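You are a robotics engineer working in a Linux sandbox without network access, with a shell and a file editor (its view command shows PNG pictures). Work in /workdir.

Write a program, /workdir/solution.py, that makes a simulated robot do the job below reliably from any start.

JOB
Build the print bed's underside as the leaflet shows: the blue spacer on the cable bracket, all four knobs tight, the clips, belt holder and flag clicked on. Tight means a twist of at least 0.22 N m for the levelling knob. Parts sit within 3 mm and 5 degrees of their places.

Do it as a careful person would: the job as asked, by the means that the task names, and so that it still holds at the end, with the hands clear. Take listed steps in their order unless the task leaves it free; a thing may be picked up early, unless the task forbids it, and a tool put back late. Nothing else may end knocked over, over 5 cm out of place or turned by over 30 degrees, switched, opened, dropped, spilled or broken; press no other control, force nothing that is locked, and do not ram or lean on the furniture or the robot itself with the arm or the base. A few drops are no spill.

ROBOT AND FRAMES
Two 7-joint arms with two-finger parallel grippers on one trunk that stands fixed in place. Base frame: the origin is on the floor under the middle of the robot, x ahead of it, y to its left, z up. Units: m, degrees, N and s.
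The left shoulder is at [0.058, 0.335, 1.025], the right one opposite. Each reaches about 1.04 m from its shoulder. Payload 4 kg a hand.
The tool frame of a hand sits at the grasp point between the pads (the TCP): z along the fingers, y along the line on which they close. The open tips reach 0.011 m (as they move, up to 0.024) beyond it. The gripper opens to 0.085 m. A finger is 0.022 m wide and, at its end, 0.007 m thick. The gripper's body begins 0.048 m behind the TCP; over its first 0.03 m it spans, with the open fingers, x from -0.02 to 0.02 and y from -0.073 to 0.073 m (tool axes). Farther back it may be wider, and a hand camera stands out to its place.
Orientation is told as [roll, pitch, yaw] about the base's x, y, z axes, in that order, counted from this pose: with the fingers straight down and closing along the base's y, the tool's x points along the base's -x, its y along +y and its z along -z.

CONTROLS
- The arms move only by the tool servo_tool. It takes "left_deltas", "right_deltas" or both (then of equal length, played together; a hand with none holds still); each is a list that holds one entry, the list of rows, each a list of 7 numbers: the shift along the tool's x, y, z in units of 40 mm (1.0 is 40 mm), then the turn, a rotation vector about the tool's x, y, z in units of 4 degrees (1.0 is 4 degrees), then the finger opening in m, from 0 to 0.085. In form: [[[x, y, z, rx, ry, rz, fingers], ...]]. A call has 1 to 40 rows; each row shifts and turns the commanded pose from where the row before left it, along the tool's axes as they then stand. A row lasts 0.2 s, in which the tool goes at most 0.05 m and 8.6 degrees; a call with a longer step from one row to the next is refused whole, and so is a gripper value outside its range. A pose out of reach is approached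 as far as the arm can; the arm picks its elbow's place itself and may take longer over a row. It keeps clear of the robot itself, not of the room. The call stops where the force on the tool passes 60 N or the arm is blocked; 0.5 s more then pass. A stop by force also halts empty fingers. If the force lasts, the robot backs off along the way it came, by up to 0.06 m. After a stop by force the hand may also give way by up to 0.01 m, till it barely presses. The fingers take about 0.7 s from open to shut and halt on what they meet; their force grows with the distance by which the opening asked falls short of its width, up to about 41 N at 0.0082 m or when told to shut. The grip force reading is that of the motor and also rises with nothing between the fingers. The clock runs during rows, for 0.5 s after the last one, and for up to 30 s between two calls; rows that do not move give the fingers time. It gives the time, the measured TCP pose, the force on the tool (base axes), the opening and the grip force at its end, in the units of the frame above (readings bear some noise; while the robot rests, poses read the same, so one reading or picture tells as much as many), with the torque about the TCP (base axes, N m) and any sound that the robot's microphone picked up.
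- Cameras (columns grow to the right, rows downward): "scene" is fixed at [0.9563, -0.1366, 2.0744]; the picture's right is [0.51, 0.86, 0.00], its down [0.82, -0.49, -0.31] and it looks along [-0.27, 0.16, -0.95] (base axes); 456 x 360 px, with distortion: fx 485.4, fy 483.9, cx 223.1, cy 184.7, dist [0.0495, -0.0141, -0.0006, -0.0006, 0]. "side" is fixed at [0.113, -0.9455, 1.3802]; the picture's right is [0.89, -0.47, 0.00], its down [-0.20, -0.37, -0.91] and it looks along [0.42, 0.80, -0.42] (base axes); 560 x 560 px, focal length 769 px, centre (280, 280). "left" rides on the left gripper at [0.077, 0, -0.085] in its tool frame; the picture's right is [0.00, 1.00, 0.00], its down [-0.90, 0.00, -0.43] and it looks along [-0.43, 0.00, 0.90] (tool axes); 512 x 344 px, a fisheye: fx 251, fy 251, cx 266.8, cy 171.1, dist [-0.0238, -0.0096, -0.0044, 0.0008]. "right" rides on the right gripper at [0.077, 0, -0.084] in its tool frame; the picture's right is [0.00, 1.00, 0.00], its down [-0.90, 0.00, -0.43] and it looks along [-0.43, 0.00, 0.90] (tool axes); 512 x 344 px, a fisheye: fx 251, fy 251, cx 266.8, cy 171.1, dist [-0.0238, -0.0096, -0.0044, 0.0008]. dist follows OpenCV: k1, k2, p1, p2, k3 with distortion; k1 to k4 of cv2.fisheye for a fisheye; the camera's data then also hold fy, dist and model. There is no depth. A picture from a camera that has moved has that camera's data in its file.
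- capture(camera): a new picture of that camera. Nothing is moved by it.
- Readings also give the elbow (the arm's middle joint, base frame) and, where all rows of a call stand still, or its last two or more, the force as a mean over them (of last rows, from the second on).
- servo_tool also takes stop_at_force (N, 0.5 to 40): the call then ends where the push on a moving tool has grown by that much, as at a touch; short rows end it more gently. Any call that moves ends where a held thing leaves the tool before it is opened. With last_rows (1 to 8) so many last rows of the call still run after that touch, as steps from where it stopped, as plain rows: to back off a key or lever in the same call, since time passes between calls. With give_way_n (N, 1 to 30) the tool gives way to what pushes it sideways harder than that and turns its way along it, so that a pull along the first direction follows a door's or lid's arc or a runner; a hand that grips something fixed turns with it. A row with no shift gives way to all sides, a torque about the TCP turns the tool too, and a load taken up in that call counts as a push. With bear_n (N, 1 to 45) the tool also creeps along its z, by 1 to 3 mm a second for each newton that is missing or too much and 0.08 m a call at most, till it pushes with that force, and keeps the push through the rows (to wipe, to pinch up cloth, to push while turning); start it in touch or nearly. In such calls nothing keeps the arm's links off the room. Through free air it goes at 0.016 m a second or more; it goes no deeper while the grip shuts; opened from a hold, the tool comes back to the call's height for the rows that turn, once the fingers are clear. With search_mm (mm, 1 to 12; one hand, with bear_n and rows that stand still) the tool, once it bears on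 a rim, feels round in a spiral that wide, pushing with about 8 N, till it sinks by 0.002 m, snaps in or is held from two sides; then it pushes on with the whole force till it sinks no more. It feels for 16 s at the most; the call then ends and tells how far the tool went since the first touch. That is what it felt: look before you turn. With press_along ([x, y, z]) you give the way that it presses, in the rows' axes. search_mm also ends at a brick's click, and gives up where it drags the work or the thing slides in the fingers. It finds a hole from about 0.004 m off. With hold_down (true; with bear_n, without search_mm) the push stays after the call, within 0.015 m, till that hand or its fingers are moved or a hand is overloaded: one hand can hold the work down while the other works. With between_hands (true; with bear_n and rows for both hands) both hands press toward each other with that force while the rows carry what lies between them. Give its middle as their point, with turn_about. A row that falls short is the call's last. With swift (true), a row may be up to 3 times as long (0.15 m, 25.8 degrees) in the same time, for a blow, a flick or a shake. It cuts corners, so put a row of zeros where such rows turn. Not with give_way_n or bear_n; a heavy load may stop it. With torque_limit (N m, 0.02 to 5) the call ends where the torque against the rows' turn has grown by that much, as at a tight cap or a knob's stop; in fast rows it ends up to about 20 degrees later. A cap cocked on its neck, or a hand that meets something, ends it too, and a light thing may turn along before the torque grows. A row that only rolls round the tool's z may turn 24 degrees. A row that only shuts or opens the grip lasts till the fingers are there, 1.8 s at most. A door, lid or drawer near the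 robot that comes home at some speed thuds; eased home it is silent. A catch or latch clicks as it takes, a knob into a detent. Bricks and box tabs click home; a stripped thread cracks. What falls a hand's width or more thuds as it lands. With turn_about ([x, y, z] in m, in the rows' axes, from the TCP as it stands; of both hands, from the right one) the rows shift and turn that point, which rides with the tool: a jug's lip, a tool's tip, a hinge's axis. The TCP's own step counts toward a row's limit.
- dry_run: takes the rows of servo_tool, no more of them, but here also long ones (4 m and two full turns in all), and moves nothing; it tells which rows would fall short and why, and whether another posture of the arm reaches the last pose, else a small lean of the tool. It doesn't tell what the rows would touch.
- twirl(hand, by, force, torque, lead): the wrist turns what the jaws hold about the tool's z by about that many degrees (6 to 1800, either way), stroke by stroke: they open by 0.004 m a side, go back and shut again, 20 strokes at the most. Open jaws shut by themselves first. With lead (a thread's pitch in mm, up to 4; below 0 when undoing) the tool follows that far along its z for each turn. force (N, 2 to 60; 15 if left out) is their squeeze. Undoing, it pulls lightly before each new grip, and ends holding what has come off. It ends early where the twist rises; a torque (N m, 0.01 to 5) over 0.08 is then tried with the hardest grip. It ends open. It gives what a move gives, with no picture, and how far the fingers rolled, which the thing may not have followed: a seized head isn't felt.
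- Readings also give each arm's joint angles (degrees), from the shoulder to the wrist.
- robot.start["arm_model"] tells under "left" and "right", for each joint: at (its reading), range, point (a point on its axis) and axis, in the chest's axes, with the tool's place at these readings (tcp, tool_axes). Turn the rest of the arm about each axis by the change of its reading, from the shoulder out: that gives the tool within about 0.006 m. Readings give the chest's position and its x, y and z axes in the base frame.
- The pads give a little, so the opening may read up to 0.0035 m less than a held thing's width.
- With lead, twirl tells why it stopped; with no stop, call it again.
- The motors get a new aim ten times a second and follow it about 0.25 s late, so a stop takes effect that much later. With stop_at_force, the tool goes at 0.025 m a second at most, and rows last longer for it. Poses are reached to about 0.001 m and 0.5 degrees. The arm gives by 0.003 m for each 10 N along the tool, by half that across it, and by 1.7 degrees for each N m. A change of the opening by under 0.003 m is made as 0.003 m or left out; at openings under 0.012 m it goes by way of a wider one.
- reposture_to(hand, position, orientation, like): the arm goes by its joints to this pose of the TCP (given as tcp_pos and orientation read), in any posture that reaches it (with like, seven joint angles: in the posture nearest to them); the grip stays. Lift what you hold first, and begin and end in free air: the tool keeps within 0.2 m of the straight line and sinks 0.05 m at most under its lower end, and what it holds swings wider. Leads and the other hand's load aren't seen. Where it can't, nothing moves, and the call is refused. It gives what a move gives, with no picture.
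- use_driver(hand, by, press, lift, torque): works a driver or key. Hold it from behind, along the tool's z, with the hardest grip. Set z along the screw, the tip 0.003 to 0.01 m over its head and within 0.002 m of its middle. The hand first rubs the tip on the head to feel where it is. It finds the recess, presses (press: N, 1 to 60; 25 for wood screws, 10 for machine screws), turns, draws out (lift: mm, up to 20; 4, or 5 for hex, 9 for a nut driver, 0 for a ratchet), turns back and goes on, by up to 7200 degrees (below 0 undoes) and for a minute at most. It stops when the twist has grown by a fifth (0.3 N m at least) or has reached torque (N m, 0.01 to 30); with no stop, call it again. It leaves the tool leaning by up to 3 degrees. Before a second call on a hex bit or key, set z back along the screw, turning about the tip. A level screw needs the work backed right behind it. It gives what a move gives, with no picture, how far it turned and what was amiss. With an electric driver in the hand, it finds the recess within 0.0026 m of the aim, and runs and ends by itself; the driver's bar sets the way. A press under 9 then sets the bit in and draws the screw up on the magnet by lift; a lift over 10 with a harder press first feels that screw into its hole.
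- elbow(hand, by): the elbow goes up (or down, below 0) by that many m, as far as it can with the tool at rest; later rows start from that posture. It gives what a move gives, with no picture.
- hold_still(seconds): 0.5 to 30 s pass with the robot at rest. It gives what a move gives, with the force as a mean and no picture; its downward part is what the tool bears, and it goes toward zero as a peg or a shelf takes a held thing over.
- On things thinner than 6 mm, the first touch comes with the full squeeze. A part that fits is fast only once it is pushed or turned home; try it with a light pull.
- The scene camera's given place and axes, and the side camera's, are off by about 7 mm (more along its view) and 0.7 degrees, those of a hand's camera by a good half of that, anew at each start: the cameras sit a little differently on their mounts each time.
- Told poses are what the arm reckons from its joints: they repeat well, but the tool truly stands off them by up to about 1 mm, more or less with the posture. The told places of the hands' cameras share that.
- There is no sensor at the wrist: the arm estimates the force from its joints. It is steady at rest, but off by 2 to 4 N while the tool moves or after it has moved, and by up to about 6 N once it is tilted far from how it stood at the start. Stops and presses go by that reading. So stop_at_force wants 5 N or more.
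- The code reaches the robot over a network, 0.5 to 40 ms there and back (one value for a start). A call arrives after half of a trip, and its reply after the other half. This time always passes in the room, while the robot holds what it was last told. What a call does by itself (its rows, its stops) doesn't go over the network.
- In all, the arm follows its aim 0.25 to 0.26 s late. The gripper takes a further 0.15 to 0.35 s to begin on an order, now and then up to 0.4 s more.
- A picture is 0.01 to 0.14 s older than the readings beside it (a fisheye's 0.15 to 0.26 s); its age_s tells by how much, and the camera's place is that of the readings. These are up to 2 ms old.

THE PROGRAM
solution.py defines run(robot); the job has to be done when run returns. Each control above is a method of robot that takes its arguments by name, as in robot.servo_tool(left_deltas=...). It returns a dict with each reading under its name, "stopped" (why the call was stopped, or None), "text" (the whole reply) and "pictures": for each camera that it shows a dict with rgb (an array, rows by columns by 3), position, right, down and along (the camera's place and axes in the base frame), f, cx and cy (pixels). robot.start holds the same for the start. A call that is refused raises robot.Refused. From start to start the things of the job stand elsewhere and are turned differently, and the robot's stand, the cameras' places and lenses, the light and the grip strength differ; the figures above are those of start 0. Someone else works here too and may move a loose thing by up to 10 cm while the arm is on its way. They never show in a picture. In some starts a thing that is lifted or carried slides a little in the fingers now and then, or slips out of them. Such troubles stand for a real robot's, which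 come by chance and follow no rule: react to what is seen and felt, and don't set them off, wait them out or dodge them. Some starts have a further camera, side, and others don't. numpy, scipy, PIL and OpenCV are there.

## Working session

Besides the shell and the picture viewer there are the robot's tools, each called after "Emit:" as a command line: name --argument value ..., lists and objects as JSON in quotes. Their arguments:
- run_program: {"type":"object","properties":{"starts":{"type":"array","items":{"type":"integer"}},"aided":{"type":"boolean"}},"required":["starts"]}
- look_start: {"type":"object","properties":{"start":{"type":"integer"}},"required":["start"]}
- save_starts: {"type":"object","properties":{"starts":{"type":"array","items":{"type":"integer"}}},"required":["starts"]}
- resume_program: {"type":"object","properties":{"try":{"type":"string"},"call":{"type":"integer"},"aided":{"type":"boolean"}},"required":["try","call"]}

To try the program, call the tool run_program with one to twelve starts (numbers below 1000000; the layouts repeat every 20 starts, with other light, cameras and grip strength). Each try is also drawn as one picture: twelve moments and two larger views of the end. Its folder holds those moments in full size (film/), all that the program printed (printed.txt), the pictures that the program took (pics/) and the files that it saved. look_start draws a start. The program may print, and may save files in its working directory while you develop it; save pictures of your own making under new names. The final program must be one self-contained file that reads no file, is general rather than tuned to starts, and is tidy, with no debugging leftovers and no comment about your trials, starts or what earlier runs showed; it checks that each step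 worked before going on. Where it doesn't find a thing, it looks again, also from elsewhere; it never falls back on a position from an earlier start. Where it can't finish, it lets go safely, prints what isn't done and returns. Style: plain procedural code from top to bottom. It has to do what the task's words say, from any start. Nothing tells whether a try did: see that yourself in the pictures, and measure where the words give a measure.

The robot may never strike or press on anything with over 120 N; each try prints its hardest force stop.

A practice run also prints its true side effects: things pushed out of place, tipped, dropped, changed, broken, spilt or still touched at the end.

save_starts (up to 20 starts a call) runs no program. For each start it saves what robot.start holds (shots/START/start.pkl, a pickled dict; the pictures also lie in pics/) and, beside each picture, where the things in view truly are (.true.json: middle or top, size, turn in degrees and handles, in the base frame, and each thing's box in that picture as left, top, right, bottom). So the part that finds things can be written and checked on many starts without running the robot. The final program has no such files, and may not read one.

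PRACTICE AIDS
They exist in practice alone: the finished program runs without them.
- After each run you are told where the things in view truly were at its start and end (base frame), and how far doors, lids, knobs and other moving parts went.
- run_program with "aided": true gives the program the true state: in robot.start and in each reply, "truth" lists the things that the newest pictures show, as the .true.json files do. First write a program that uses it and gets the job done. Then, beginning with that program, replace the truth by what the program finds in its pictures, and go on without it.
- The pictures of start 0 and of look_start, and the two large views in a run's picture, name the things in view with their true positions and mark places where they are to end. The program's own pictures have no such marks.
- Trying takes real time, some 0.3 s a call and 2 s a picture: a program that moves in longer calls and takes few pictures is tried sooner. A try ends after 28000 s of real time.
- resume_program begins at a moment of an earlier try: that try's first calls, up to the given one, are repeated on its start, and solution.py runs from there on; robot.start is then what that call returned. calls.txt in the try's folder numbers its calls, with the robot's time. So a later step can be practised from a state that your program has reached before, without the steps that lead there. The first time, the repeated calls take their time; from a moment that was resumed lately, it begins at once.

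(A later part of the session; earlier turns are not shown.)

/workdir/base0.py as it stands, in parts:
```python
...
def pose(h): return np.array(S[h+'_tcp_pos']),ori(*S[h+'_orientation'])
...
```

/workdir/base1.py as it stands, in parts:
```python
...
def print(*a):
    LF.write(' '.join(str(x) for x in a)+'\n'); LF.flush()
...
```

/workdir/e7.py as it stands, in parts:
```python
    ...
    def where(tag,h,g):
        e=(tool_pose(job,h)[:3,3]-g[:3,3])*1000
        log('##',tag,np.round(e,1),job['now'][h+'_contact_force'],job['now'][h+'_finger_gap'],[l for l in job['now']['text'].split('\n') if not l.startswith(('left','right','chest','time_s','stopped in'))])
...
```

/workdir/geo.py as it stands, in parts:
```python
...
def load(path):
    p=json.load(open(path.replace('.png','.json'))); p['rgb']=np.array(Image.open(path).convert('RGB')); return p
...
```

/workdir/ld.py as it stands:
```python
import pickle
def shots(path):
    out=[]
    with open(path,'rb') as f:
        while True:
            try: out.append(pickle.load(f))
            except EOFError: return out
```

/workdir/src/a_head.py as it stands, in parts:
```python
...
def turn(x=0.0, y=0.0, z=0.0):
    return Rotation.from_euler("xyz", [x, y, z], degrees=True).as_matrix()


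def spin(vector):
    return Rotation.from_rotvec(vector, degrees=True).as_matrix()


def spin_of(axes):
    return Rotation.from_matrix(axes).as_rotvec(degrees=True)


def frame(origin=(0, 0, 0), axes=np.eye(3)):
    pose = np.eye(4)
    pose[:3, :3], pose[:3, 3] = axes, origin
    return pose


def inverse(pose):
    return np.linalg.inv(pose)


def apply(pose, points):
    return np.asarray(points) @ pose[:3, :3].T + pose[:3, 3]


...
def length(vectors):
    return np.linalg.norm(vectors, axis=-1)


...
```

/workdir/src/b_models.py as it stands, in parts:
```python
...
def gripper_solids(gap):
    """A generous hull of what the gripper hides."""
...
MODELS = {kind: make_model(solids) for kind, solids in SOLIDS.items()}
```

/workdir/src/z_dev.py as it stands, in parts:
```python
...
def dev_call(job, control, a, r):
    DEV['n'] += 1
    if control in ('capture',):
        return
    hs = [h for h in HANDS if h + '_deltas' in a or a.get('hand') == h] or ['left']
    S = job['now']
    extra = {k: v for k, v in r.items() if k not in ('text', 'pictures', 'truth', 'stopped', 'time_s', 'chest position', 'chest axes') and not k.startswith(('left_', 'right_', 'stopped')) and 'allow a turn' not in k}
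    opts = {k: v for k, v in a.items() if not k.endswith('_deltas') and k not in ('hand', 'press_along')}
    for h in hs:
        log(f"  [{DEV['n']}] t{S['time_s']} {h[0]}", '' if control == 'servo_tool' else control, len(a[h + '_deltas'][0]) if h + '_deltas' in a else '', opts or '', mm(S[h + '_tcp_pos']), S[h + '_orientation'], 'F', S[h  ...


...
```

```bash
cd /workdir; grep -E "##|truth|left the tool" runs/013_start0/log.txt | cut -c1-250
```

```text
## touch 0 2 [0.8 2.7 8.7] [1.8, -0.1, 0.9] 0.0299 []
## touch 0 1 [-0.3  1.2  8.7] [0.9, 0.5, 1.2] 0.0299 []
## touch 0 -2 [ 0.6 -2.   8.1] [1.9, 1.1, 2.1] 0.0299 []
## touch 0 -1 [-0.2 -1.2  8.7] [1.7, 1.1, 1.5] 0.0299 []
## touch 2 0 [ 1.5 -0.2  8.5] [1.5, 0.4, 1.5] 0.0299 []
## touch -2 0 [-1.6  0.3  8.8] [0.9, 0.1, 0.5] 0.0299 []
## touch 0 0 [0.3 0.3 8.4] [1.0, 0.2, 1.1] 0.0299 []
## bear 10 [-0.6  0.6  8.6] [2.2, 0.2, 10.1] 0.0299 []
## bear 16 [-0.8  0.7  8.6] [2.1, 0.1, 15.9] 0.0299 []
## bear 22 [-0.9  0.8  8.6] [1.5, 0.2, 23.1] 0.0299 []
## bear 30 [-1.1  0.9  8.6] [1.4, 0.4, 31.3] 0.0299 []
## bear 42 [-1.   0.9  8. ] [2.7, 0.6, 43.1] 0.0299 []
## pull [-1.   0.9  8. ] [2.5, 0.6, 40.0] 0.0299 []
## touch 0 0 [-0.2 -0.7  1.3] [0.2, 0.1, 1.6] 0.0328 []
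## bear 10 [ 0.  -0.6  0.3] [0.8, 0.2, 10.0] 0.0328 []
## bear 16 [-0.2 -0.6 -0.1] [-0.2, 0.7, 15.9] 0.0328 []
## bear 22 [ 0.  -0.6 -0.9] [-1.3, -2.2, 22.7] 0.0328 ['heard: snap']
## bear 30 [ 0.1 -0.7 -1.2] [-1.5, -2.1, 29.8] 0.0328 []
## bear 42 [ 0.5 -1.1 -1.5] [-2.7, -0.9, 3.9] 0.0328 ['stops so far: 1']
## pull [ 1.  -0.1 -0.5] [-0.6, -0.9, -1.0] 0.0328 ['stops so far: 1']
## touch 2 0 [2.6 0.5 5.9] [-0.5, 1.0, 0.7] 0.02 ['stops so far: 1']
## touch -2 0 [-1.9 -0.4  7.3] [0.8, -0.1, 2.6] 0.02 ['stops so far: 1']
## touch 0 2 [0.1 2.  7.2] [-0.6, 0.2, 1.7] 0.02 ['stops so far: 1']
## touch 0 0 [0.6 0.4 7.2] [0.7, 0.9, 1.9] 0.02 ['stops so far: 1']
## bear 10 [0.2 0.3 7.1] [-0.2, -0.9, 10.1] 0.02 ['stops so far: 1']
## bear 16 [-0.3  0.1  7.1] [0.8, -0.1, 16.1] 0.02 ['stops so far: 1']
## bear 22 [-0.3  0.1  7. ] [-1.1, -1.1, 23.3] 0.02 ['stops so far: 1']
## bear 30 [-0.5  0.1  7. ] [-0.7, -1.1, 30.6] 0.02 ['stops so far: 1']
## bear 42 [-0.8  0.3  5.7] [-3.7, -2.6, 42.4] 0.02 ['stops so far: 1']
## pull [-1.   0.4  4.9] [-1.7, -1.3, 39.0] 0.02 ['stops so far: 1']
    truth [('bed carriage', [0.691, 0.076, 0.777], -90.0, 0), ('bearing clip', [0.691, 0.039, 0.788], -90.0, 0), ('bearing clip', [0.637, -0.272, 0.762], -90.0, 0), ('bearing clip', [0.701, -0.212, 0.762], -90.0, 0)]
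```

```bash
cd /workdir
grep -E "bear_n': 42" runs/013_start0/log.txt | cut -c1-330
cat > src/c_vision.py <<'EOF'


# ---------------------------------------------------------------- seeing

def project(shot, points):
    local = (np.asarray(points) - shot["camera"][:3, 3]) @ shot["camera"][:3, :3]
    radius = np.hypot(local[..., 0], local[..., 1]) + 1e-12
    angle = np.arctan2(radius, local[..., 2])
    bent = angle * np.polyval([*shot["dist"][::-1], 1], np.minimum(angle, 1.4) ** 2)
    return local[..., :2] * (bent / radius)[..., None] * [shot["f"], shot["fy"]] + [shot["cx"], shot["cy"]]


def cast(shot, pixels, height):
    """Where the rays through these pixels meet the level plane at this height."""
    flat = (np.asarray(pixels, float) - [shot["cx"], shot["cy"]]) / [shot["f"], shot["fy"]]
    angle = bent = length(flat)[..., None] + 1e-12
    for _ in range(8):
        angle = bent / np.polyval([*shot["dist"][::-1], 1], angle ** 2)
    rays = np.concatenate([flat / bent * np.sin(angle), np.cos(angle)], -1) @ shot["camera"][:3, :3].T
    eye = shot["camera"][:3, 3]
    return eye + rays * (height - eye[2]) / np.minimum(rays[..., 2:], -0.05)


def in_picture(shot, pixels, margin=8):
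    height, width = shot["rgb"].shape[:2]
    return ((pixels > margin) & (pixels < [width - margin, height - margin])).all(-1) & (
        length(pixels - [shot["cx"], shot["cy"]]) < 245 - margin)


def behind(points, eye, solids):
    """Which of the points these solids hide from the eye."""
    hidden = np.zeros(len(points), bool)
    for solid in solids:
        rate = (eye - points) @ solid["normals"].T
        share = (solid["offsets"] - 1e-4 - points @ solid["normals"].T) / np.where(abs(rate) < 1e-12, 1e-12, rate)
        hidden |= np.where(rate < 0, share, 0).max(1).clip(0) < np.where(rate >= 0, share, 1).min(1).clip(None, 1)
    return hidden


def edges_in_view(shot, kind, pose, others):
    """Points and directions, in the part's frame, of the edges that the camera sees past the other things."""
    model, eye = MODELS[kind], shot["camera"][:3, 3]
    sight = apply(inverse(pose), eye) - model["points"]
    front_a, front_b = (sight * model["face_a"]).sum(1) > 0, (sight * model["face_b"]).sum(1) > 0
    shown = np.where(model["curved"], front_a != front_b, front_a | front_b)
    index = np.flatnonzero(shown & in_picture(shot, project(shot, apply(pose, model["points"]))))
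    screens = [(gripper_solids(shot["gap"]), shot["tool"]), (model["solids"], pose)]
    for solids, place in screens + [(MODELS[other]["solids"], place) for other, place in others]:
        back = inverse(place)
        index = index[~behind(apply(back @ pose, model["points"][index]), apply(back, eye), solids)]
    return model["points"][index], model["along"][index]


def edge_offsets(shot, points, along, reach):
    """Searches across each edge for the picture's own. Gives the pixels to go, the pixels per m and a weight."""
    pixels = project(shot, points)
    slopes = (project(shot, points[:, None] + np.eye(3) * 1e-5) - pixels[:, None]) / 1e-5
    tangent = np.einsum("nk,nkj->nj", along, slopes)
    tangent /= length(tangent)[:, None] + 1e-9
    across = tangent[:, ::-1] * [-1, 1]
    steps = np.arange(-reach - 1, reach + 1.01, 0.25)
    line = pixels[:, None] + steps[:, None] * across[:, None]
    profile = sum(cv2.remap(shot["tone"], (line + k * tangent[:, None]).astype(np.float32), None, cv2.INTER_CUBIC)
                  for k in (-1, 0, 1)) / 3
    contrast, steps = length(profile[:, 6:] - profile[:, :-6]), steps[4:-4]
    before, here, after = contrast[:, :-2], contrast[:, 1:-1], contrast[:, 2:]
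    merit = ((here >= before) & (here > after)) * np.sqrt(here) * np.exp(-(steps / reach) ** 2)
    best = np.arange(len(points)), merit.argmax(1)
    fine = (before[best] - after[best]) / np.minimum(before[best] - 2 * here[best] + after[best], -1e-9)
    weight = np.clip((here[best] - 0.025) / 0.08, 0, 1) * (merit[best] > 0)
    return steps[best[1]] + fine.clip(-1, 1) / 8, np.einsum("nj,nkj->nk", across, slopes), weight


def rigid_slopes(points, slopes, about):
    """Pixels per mm and per degree of a small rigid move, given in the frame 'about'."""
    turning = np.cross(points - about[:3, 3], slopes)
    return np.c_[slopes @ about[:3, :3] / 1000, np.radians(turning @ about[:3, :3])]


def small_move(amounts, about):
    return about @ frame(amounts[:3] / 1000, spin(amounts[3:])) @ inverse(about)


def robust(offsets, weight, reach):
    return weight / (1 + (offsets / (0.25 * reach)) ** 2) ** 2 / EDGE_NOISE ** 2


EDGE_NOISE = 1.0        # px; neighbouring edge points share their errors
REACHES = (8, 8, 5, 5, 3, 3, 2, 2, 2)


def fit(shot, bodies, about, slack, others=(), reaches=REACHES):
    """Moves the bodies as one until their edges lie on the picture's.

    slack is how far they are likely to be off, in mm and degrees in the frame 'about'.
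    Gives the move and the share of their edges that the picture bears out.
    """
    amounts, stiffness, support = np.zeros(6), np.diag(1 / np.square(slack)), 0.0
    for count, reach in enumerate(reaches):
        move = small_move(amounts, about)
        if count % 4 == 0:
            placed = [(kind, move @ pose) for kind, pose in bodies]
            seen = [edges_in_view(shot, *body, [*others, *(b for b in placed if b is not body)]) for body in placed]
        points = np.vstack([apply(move @ pose, p) for (_, pose), (p, _) in zip(bodies, seen)])
        along = np.vstack([a @ (move @ pose)[:3, :3].T for (_, pose), (_, a) in zip(bodies, seen)])
        if len(points) < 15:
            return np.eye(4), 0.0
        offsets, slopes, weight = edge_offsets(shot, points, along, reach)
        support = float(np.mean(weight * np.exp(-(offsets / 0.9) ** 2)))
        slopes, weight = rigid_slopes(points, slopes, move @ about), robust(offsets, weight, reach + 1)
        amounts += np.linalg.solve(slopes.T * weight @ slopes + stiffness,
                                   slopes.T * weight @ offsets - stiffness @ amounts)
    return small_move(amounts, about), support


def calibrate(shots, beds):
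    """Finds how the camera truly sits on its hand from views of the bed. Gives that and the bed's pose."""
    slack = np.r_[[6] * 3, [0.6] * 3, [30] * 3, 0.2, 0.2, 10, ([0.35] * 3 + [0.06] * 3) * len(shots)]
    amounts, stiffness, bed = np.zeros(len(slack)), np.diag(slack ** -2.0), beds[0]
    corners = MODELS["bed"]["points"][::20]
    for reach in (0, 0, 0, 4, 3, 3, 2, 2, 2):
        mount, placed = small_move(amounts[:6], np.eye(4)), small_move(amounts[6:12], bed) @ bed
        normal, pull = stiffness.copy(), -stiffness @ amounts
        for k, shot in enumerate(shots):
            own = slice(12 + 6 * k, 18 + 6 * k)
            view = {**shot, "camera": small_move(amounts[own], shot["tool"]) @ shot["told"] @ mount}
            if reach:
                points, along = edges_in_view(view, "bed", placed, [])
                points = apply(placed, points)
                offsets, slopes, weight = edge_offsets(view, points, along @ placed[:3, :3].T, reach)
                weight = robust(offsets, weight, reach + 1)
            else:
                points = apply(placed, corners)
                pixels = project(view, points)
                offsets = (project(shot, apply(beds[k], corners)) - pixels).ravel()
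                slopes = (project(view, points[:, None] + np.eye(3) * 1e-5) - pixels[:, None]) / 1e-5
                points, slopes, weight = points.repeat(2, 0), slopes.transpose(0, 2, 1).reshape(-1, 3), 1.0
            rows = np.zeros((len(points), len(slack)))
            rows[:, :6] = -rigid_slopes(points, slopes, view["camera"])
            rows[:, 6:12] = rigid_slopes(points, slopes, placed)
            rows[:, own] = -rigid_slopes(points, slopes, shot["tool"])
            normal, pull = normal + rows.T * weight @ rows, pull + rows.T * weight @ offsets
        amounts += np.linalg.solve(normal, pull)
    return small_move(amounts[:6], np.eye(4)), small_move(amounts[6:12], bed) @ bed


def develop(shot, mount):
    """Adds to a picture what the searches need."""
    shot["told"] = frame(shot["position"], np.array([shot["right"], shot["down"], shot["along"]]).T)
    shot["camera"] = shot["told"] @ mount
    shot["tone"] = (shot["rgb"].astype(np.float32) / 255 + 0.04) ** 0.7
    return shot
EOF
cat > t1.py <<'EOF'
import time
exec(open('src/a_head.py').read()+open('src/b_models.py').read()+open('src/c_vision.py').read())
from ld import shots
import pickle
B0=frame([.690,.0754,.7487])
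def amt(M): return np.round(np.r_[M[:3,3]*1000,spin_of(M[:3,:3])],2)
out={}
for st in (14,3,8,19):
    S=[develop(s,np.eye(4)) for s in shots(f'runs/006_start{st}/shots.pkl')]
    for h,ids in (('left',[0,2,3,4]),('right',[1,7,8,9])):
        t=time.time(); beds=[]; sup=[]
        for i in ids:
            m,s=fit(S[i],[('bed',B0)],B0,[20,20,20,1,1,3],reaches=(14,14,10)+REACHES); beds.append(m@B0); sup.append(round(s,2))
        mount,bed=calibrate([S[i] for i in ids],beds)
        m2,bed2=calibrate([S[i] for i in ids[1:]],beds[1:])
        print(st,h,sup,amt(mount),amt(bed),round(time.time()-t,1)); print('      3 views',amt(m2),amt(bed2))
        out[st,h]=mount
pickle.dump(out,open('tmp/mounts.pkl','wb'))
EOF
python t1.py; nproc
```

```text
  [30] t153.9 l  6 {'bear_n': 42} [689.0, 76.3, 812.1] [-1.5, 1.1, 89.9] F [2.7, 0.6, 43.1] Tz 0.18 g 29.9 40.2 q7 58  
  [58] t204.1 r  6 {'bear_n': 42} [688.5, 37.2, 809.2] [-1.0, 6.9, 179.9] F [-2.7, -0.9, 3.9] Tz 0.07 g 32.8 41.1 q7 -30 STOP stopped in row 6 (right hand): the arm was blocked; the commanded pose is now the measured {'stops so far': 1}
  [83] t239.9 r  6 {'bear_n': 42} [650.1, 51.6, 808.4] [-0.8, 2.0, 179.8] F [-3.7, -2.6, 42.4] Tz 0.01 g 20.0 40.8 q7 -32  {'stops so far': 1}
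14 left [0.64, 0.51, 0.65, 0.65] [ -2.73  -3.34 -10.09  -0.15  -0.11  -0.18] [ 6.9102e+02  7.6070e+01  7.4902e+02  2.7000e-01  1.0000e-02 -6.0000e-02] 0.5
      3 views [-2.97 -2.91 -9.13 -0.04 -0.09 -0.05] [ 6.9103e+02  7.6210e+01  7.4817e+02  3.2000e-01 -2.7000e-01 -1.7000e-01]
14 right [0.84, 0.77, 0.79, 0.74] [ 3.6  -0.73  2.92  0.04  0.26 -0.02] [6.9031e+02 7.5520e+01 7.4760e+02 7.0000e-02 2.5000e-01 8.0000e-02] 0.5
      3 views [ 3.16 -0.61  2.49  0.04  0.37 -0.22] [ 6.9022e+02  7.5460e+01  7.4802e+02 -1.0000e-02  8.0000e-02  2.7000e-01]
3 left [0.64, 0.66, 0.66, 0.65] [ 0.51  1.54 -7.94 -0.09 -0.12  0.22] [ 6.8946e+02  7.4710e+01  7.4806e+02  1.4000e-01  9.0000e-02 -1.1000e-01] 0.5
      3 views [-0.14  1.72 -7.54 -0.04 -0.01  0.01] [ 6.8954e+02  7.4870e+01  7.4768e+02 -2.0000e-02 -7.0000e-02  7.0000e-02]
3 right [0.83, 0.77, 0.81, 0.73] [ 4.56  1.65  3.94 -0.19 -0.    0.33] [ 6.9081e+02  7.5080e+01  7.4699e+02  1.1000e-01  1.9000e-01 -5.0000e-02] 0.5
      3 views [ 4.63  1.74  3.83 -0.17 -0.01  0.04] [ 6.9079e+02  7.5040e+01  7.4714e+02 -4.0000e-02  1.6000e-01  2.2000e-01]
8 left [0.82, 0.77, 0.73, 0.71] [ 2.5   2.18  2.2  -0.17 -0.36  0.42] [ 6.8966e+02  7.4350e+01  7.4935e+02 -1.0000e-02  2.0000e-01 -1.0000e-02] 0.5
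      3 views [ 1.62  2.2   2.84 -0.15 -0.2   0.05] [ 6.8978e+02  7.4500e+01  7.4874e+02 -1.7000e-01  1.6000e-01  3.8000e-01]
8 right [0.83, 0.8, 0.77, 0.74] [-3.15  1.18  1.04 -0.3  -0.12  0.32] [ 6.8948e+02  7.5100e+01  7.4982e+02  1.4000e-01  3.2000e-01 -1.0000e-02] 0.5
      3 views [-2.94  1.09  1.09 -0.32 -0.16  0.15] [ 6.8948e+02  7.5120e+01  7.4981e+02 -2.0000e-02  2.8000e-01  1.0000e-01]
19 left [0.81, 0.77, 0.73, 0.71] [-0.27  0.19 -1.63 -0.05 -0.04  0.12] [6.8995e+02 7.5620e+01 7.4974e+02 7.0000e-02 1.0000e-02 6.0000e-02] 0.5
      3 views [-1.07  0.44 -1.    0.01  0.09 -0.05] [ 6.9006e+02  7.5830e+01  7.4922e+02 -3.0000e-02  1.0000e-02  2.4000e-01]
19 right [0.77, 0.74, 0.8, 0.71] [ 1.    1.5  -0.89 -0.18  0.01 -0.17] [ 6.9050e+02  7.4970e+01  7.4908e+02  1.0000e-02  1.8000e-01 -1.5000e-01] 0.5
      3 views [ 1.19  1.67 -1.03 -0.16 -0.02 -0.02] [ 6.9047e+02  7.4880e+01  7.4920e+02  3.0000e-02  1.2000e-01 -3.0000e-01]
2
```

```bash
cd /workdir
sed -i 's/slack = np.r_\[\[6\] \* 3, \[0.6\] \* 3, \[30\] \* 3, 0.2, 0.2, 10,/slack = np.r_[3, 3, 6, [0.3] * 3, [30] * 3, 0.05, 0.05, 10,/' src/c_vision.py
cat >> src/c_vision.py <<'EOF'


def outline(shot, kind, pose, canvas, corner=(0, 0)):
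    """Fills in what the part covers of the picture, on a canvas that begins at this corner of it."""
    for solid in MODELS[kind]["solids"]:
        pixels = (project(shot, apply(pose, solid["corners"])) - corner).clip(-2000, 2000)
        cv2.fillConvexPoly(canvas, cv2.convexHull(np.int32(pixels * 16)), 1, cv2.LINE_8, 4)
    return canvas
EOF
cat > tb.py <<'EOF'
import time,pickle
exec(open('src/a_head.py').read()+open('src/b_models.py').read()+open('src/c_vision.py').read())
from ld import shots
np.set_printoptions(suppress=True,linewidth=200)
Z0=.7487
def F(x,y,yaw=0,z=0): return frame([x/1000,y/1000,Z0+z/1000],turn(z=yaw))
B0=F(690,75.4)
KIT=[('cable bracket',F(827,225.5,-90)),('blue spacer',F(777,225.5)),('carriage',F(715,363.8,0,12)),('belt holder',F(636.7,-72.6,90)),('flag',F(636.7,-136.6))]
KIT+=[('red spacer',F(x,225.5)) for x in (635.7,682.8,729.9)]+[('knob',F(x,y)) for x in (700.7,770.7) for y in (-72.6,-142.6)]
KIT+=[('clip',F(*p)) for p in [(636.7,-201.7),(636.6,-271.8),(700.7,-211.8)]]+[('bearing',F(*p,0,1.8)) for p in [(700.7,-272.5),(768.8,-272.5),(768.8,-212.4)]]
def amt(M): return np.round(np.r_[M[:3,3]*1000,spin_of(M[:3,:3])],2)
EOF
python t1.py | grep -v "3 views" | cut -c1-150; cat > t2.py <<'EOF'
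exec(open('tb.py').read())
import matplotlib; matplotlib.use('Agg')
EOF
python t2.py 2>&1 | tail -1; cat > t2.py <<'EOF'
exec(open('tb.py').read())
MT=pickle.load(open('tmp/mounts.pkl','rb'))
D={}
for st in (14,3,8,19):
    for i,s in enumerate(shots(f'runs/006_start{st}/shots.pkl')):
        develop(s,MT[st,s['hand']]); hsv=cv2.cvtColor(cv2.GaussianBlur(s['rgb'],(0,0),.8).astype(np.float32)/255,cv2.COLOR_RGB2HSV)
        pts=np.array([[x,y,Z0] for x in np.arange(.59,.84,.012) for y in (.19,.26,-.04,-.175,-.108)])
        ok=in_picture(s,project(s,pts))&~behind(apply(inverse(s['tool']),pts),apply(inverse(s['tool']),s['camera'][:3,3]),gripper_solids(s['gap']))
        u=project(s,pts[ok]).astype(int); w=hsv[u[:,1],u[:,0]]
        D.setdefault('wood',{}).setdefault((st,s['hand']),[]).append(w); wv=np.median(w[:,2])
        pts=apply(B0,np.array([[x,y,4] for x in range(-4,80,3) for y in (-2,2)])/1000);u=project(s,pts[in_picture(s,project(s,pts))]).astype(int)
        D.setdefault('tape',{}).setdefault((st,s['hand']),[]).append(hsv[u[:,1],u[:,0]]/[1,1,wv])
        for k,Pp in KIT:
            c=apply(Pp,[[0,0,.01]])
            if k=='carriage' or not in_picture(s,project(s,c),20)[0] or behind(apply(inverse(s['tool']),c),apply(inverse(s['tool']),s['camera'][:3,3]),gripper_solids(s['gap']))[0] or length(c[0]-s['camera'][:3,3])>.4: continue
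            m=cv2.erode(outline(s,k,Pp,np.zeros(hsv.shape[:2],np.uint8)),np.ones((5,5)))>0
            D.setdefault(k,{}).setdefault((st,s['hand']),[]).append(hsv[m]/[1,1,wv])
for k,d in D.items():
    print(k)
    row=[]
    for key,v in d.items():
        v=np.vstack(v).copy(); v[:,0]=np.where(v[:,0]>300,v[:,0]-360,v[:,0])
        if len(v): q=np.percentile(v,[8,50,92],axis=0); row.append('H%d/%d/%d S%.2f/%.2f/%.2f V%.2f/%.2f'%(*q[:,0],*q[:,1],q[0,2],q[2,2]))
    for j in range(0,len(row),4): print('   ',' | '.join(row[j:j+4]))
EOF
python t2.py
```

```text
14 left [0.64, 0.51, 0.65, 0.65] [-2.82 -3.04 -9.95 -0.09 -0.09 -0.17] [ 6.9101e+02  7.6100e+01  7.4892e+02  2.5000e-01  1.7000e-01 -6.0000e-02] 0.5
14 right [0.84, 0.77, 0.79, 0.74] [ 3.68 -0.56  2.8   0.06  0.24 -0.01] [6.9026e+02 7.5480e+01 7.4775e+02 6.0000e-02 3.2000e-01 6.0000e-02] 0.5
3 left [0.64, 0.66, 0.66, 0.65] [ 0.33  1.69 -7.83 -0.05 -0.08  0.16] [ 6.8950e+02  7.4730e+01  7.4798e+02  1.1000e-01  1.8000e-01 -5.0000e-02] 0.4
3 right [0.83, 0.77, 0.81, 0.73] [ 4.57  1.82  4.34 -0.13 -0.01  0.32] [ 6.9088e+02  7.5080e+01  7.4661e+02  1.7000e-01  3.0000e-01 -3.0000e-02] 0.5
8 left [0.82, 0.77, 0.73, 0.71] [ 2.16  2.46  2.12 -0.1  -0.29  0.32] [ 6.8969e+02  7.4380e+01  7.4944e+02 -3.0000e-02  2.7000e-01  1.1000e-01] 0.5
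8 right [0.83, 0.8, 0.77, 0.74] [-3.01  1.78  1.76 -0.13 -0.14  0.35] [ 6.8966e+02  7.5120e+01  7.4918e+02  2.5000e-01  5.4000e-01 -2.0000e-02] 0.5
19 left [0.81, 0.77, 0.73, 0.71] [-0.15  0.32 -2.05 -0.04 -0.05  0.05] [ 6.8988e+02  7.5610e+01  7.5013e+02 -9.0000e-02 -6.0000e-02  1.0000e-01] 0.5
19 right [0.77, 0.74, 0.8, 0.71] [ 1.05  1.96 -0.82 -0.07 -0.   -0.1 ] [ 6.9053e+02  7.4970e+01  7.4904e+02  1.4000e-01  3.2000e-01 -2.0000e-01] 0.5
ModuleNotFoundError: No module named 'matplotlib'
wood
    H31/34/37 S0.41/0.45/0.49 V0.78/1.00 | H31/33/35 S0.39/0.43/0.46 V0.73/0.93 | H31/33/34 S0.39/0.42/0.46 V0.73/0.89 | H32/33/35 S0.35/0.38/0.41 V0.57/0.76
    H35/36/38 S0.37/0.40/0.44 V0.76/0.96 | H32/34/35 S0.39/0.43/0.45 V0.74/0.99 | H31/33/35 S0.40/0.43/0.48 V0.70/0.88 | H32/34/36 S0.38/0.41/0.45 V0.62/0.78
tape
    H29/33/53 S0.13/0.74/0.80 V0.90/1.08 | H28/34/35 S0.20/0.75/0.81 V0.94/1.11 | H28/33/35 S0.30/0.73/0.81 V0.87/1.21 | H28/33/35 S0.32/0.70/0.81 V0.84/1.27
    H31/35/40 S0.25/0.73/0.81 V0.87/1.19 | H29/34/39 S0.28/0.74/0.83 V0.94/1.16 | H27/33/35 S0.28/0.75/0.83 V0.97/1.25 | H29/34/36 S0.28/0.75/0.83 V0.94/1.23
belt holder
    H38/46/51 S0.68/0.73/0.86 V0.50/1.06 | H37/43/47 S0.59/0.71/0.87 V0.46/1.13 | H39/44/46 S0.72/0.76/0.85 V0.55/1.17 | H41/44/46 S0.60/0.74/0.85 V0.52/1.21
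    H40/46/51 S0.71/0.77/0.87 V0.51/1.13 | H39/43/47 S0.61/0.76/0.86 V0.48/1.21 | H39/44/46 S0.74/0.79/0.89 V0.49/1.18 | H39/44/46 S0.62/0.76/0.86 V0.49/1.18
flag
    H29/32/34 S0.17/0.25/0.39 V0.53/0.96 | H26/29/32 S0.12/0.17/0.34 V0.48/0.90 | H28/29/32 S0.11/0.18/0.34 V0.57/0.98 | H-19/22/29 S0.02/0.08/0.21 V0.56/0.94
    H34/37/43 S0.09/0.20/0.32 V0.52/0.96 | H29/31/35 S0.11/0.17/0.32 V0.54/0.93 | H29/31/34 S0.12/0.22/0.33 V0.52/0.95 | H29/33/39 S0.08/0.12/0.29 V0.53/0.90
red spacer
    H13/14/18 S0.68/0.76/0.89 V0.46/0.99 | H12/14/15 S0.70/0.81/0.91 V0.45/1.05 | H13/14/15 S0.70/0.76/0.86 V0.47/1.01 | H11/13/15 S0.69/0.78/0.88 V0.47/1.08
    H13/14/16 S0.68/0.77/0.89 V0.41/1.04 | H12/14/15 S0.71/0.84/0.91 V0.43/1.07 | H12/14/16 S0.70/0.79/0.90 V0.43/1.04 | H13/14/16 S0.72/0.81/0.90 V0.44/1.05
knob
    H4/5/12 S0.67/0.73/0.80 V0.57/1.04 | H4/5/13 S0.55/0.69/0.77 V0.58/1.09 | H3/4/11 S0.67/0.72/0.78 V0.59/1.07 | H1/2/12 S0.54/0.67/0.75 V0.65/1.12
    H4/4/12 S0.67/0.72/0.80 V0.49/1.07 | H4/4/13 S0.54/0.69/0.79 V0.56/1.09 | H3/4/11 S0.69/0.74/0.82 V0.49/1.08 | H3/4/14 S0.55/0.69/0.78 V0.55/1.11
clip
    H20/22/25 S0.76/0.80/0.87 V0.53/1.06 | H19/21/23 S0.67/0.75/0.84 V0.51/1.10 | H20/22/22 S0.76/0.80/0.86 V0.57/1.14 | H19/20/21 S0.67/0.73/0.82 V0.56/1.18
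    H21/23/24 S0.77/0.81/0.87 V0.53/1.10 | H20/21/23 S0.67/0.75/0.86 V0.44/1.14 | H20/22/23 S0.78/0.83/0.89 V0.50/1.11 | H20/21/23 S0.69/0.76/0.86 V0.54/1.15
cable bracket
    H102/176/178 S0.27/0.44/0.55 V0.34/0.79 | H154/180/182 S0.35/0.53/0.72 V0.27/0.80 | H166/182/183 S0.34/0.50/0.59 V0.36/0.81 | H172/187/188 S0.40/0.59/0.77 V0.28/0.87
    H161/181/182 S0.36/0.51/0.65 V0.32/0.86 | H157/180/182 S0.37/0.55/0.78 V0.25/0.78 | H143/181/182 S0.29/0.49/0.61 V0.30/0.83 | H154/182/184 S0.33/0.56/0.72 V0.27/0.80
blue spacer
    H208/219/224 S0.20/0.50/0.61 V0.30/0.81 | H217/218/221 S0.50/0.56/0.72 V0.29/0.90 | H219/220/226 S0.35/0.56/0.65 V0.31/0.85 | H219/220/222 S0.55/0.63/0.76 V0.36/0.98
    H216/217/219 S0.47/0.58/0.73 V0.29/0.92 | H217/218/220 S0.53/0.58/0.74 V0.29/0.89 | H217/219/222 S0.40/0.56/0.71 V0.29/0.87 | H217/218/222 S0.38/0.59/0.73 V0.28/0.89
bearing
    H27/29/41 S0.04/0.19/0.42 V0.56/1.00 | H14/27/32 S0.04/0.15/0.39 V0.40/1.10 | H26/29/32 S0.05/0.14/0.36 V0.51/1.10 | H-19/25/240 S0.02/0.05/0.29 V0.41/1.25
    H28/32/41 S0.01/0.14/0.36 V0.38/1.05 | H24/30/34 S0.05/0.19/0.40 V0.51/1.16 | H14/31/37 S0.02/0.11/0.38 V0.44/1.14
```

```bash
cd /workdir; for d in runs/006_* runs/007_start0 runs/008_start0 runs/009_start0 runs/012_start0 runs/013_start0; do echo $d $(stat -c '%w' $d | cut -c12-19) $(stat -c '%y' $d/log.txt | cut -c12-19) $(tail -1 $d/calls.txt); done
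```

```text
runs/006_start14 06:34:22 06:34:59 27 56.8 s servo_tool
runs/006_start19 06:34:21 06:34:53 26 48.9 s servo_tool
runs/006_start3 06:34:21 06:34:53 26 48.0 s servo_tool
runs/006_start8 06:34:21 06:34:54 26 47.8 s servo_tool
runs/007_start0 06:37:15 06:39:22 71 107.8 s servo_tool
runs/008_start0 06:40:48 06:43:34 71 109.5 s capture
runs/009_start0 06:44:34 06:51:31 96 277.6 s capture
runs/012_start0 07:16:39 07:22:26 158 245.4 s capture
runs/013_start0 07:23:59 07:28:55 159 245.5 s capture
```

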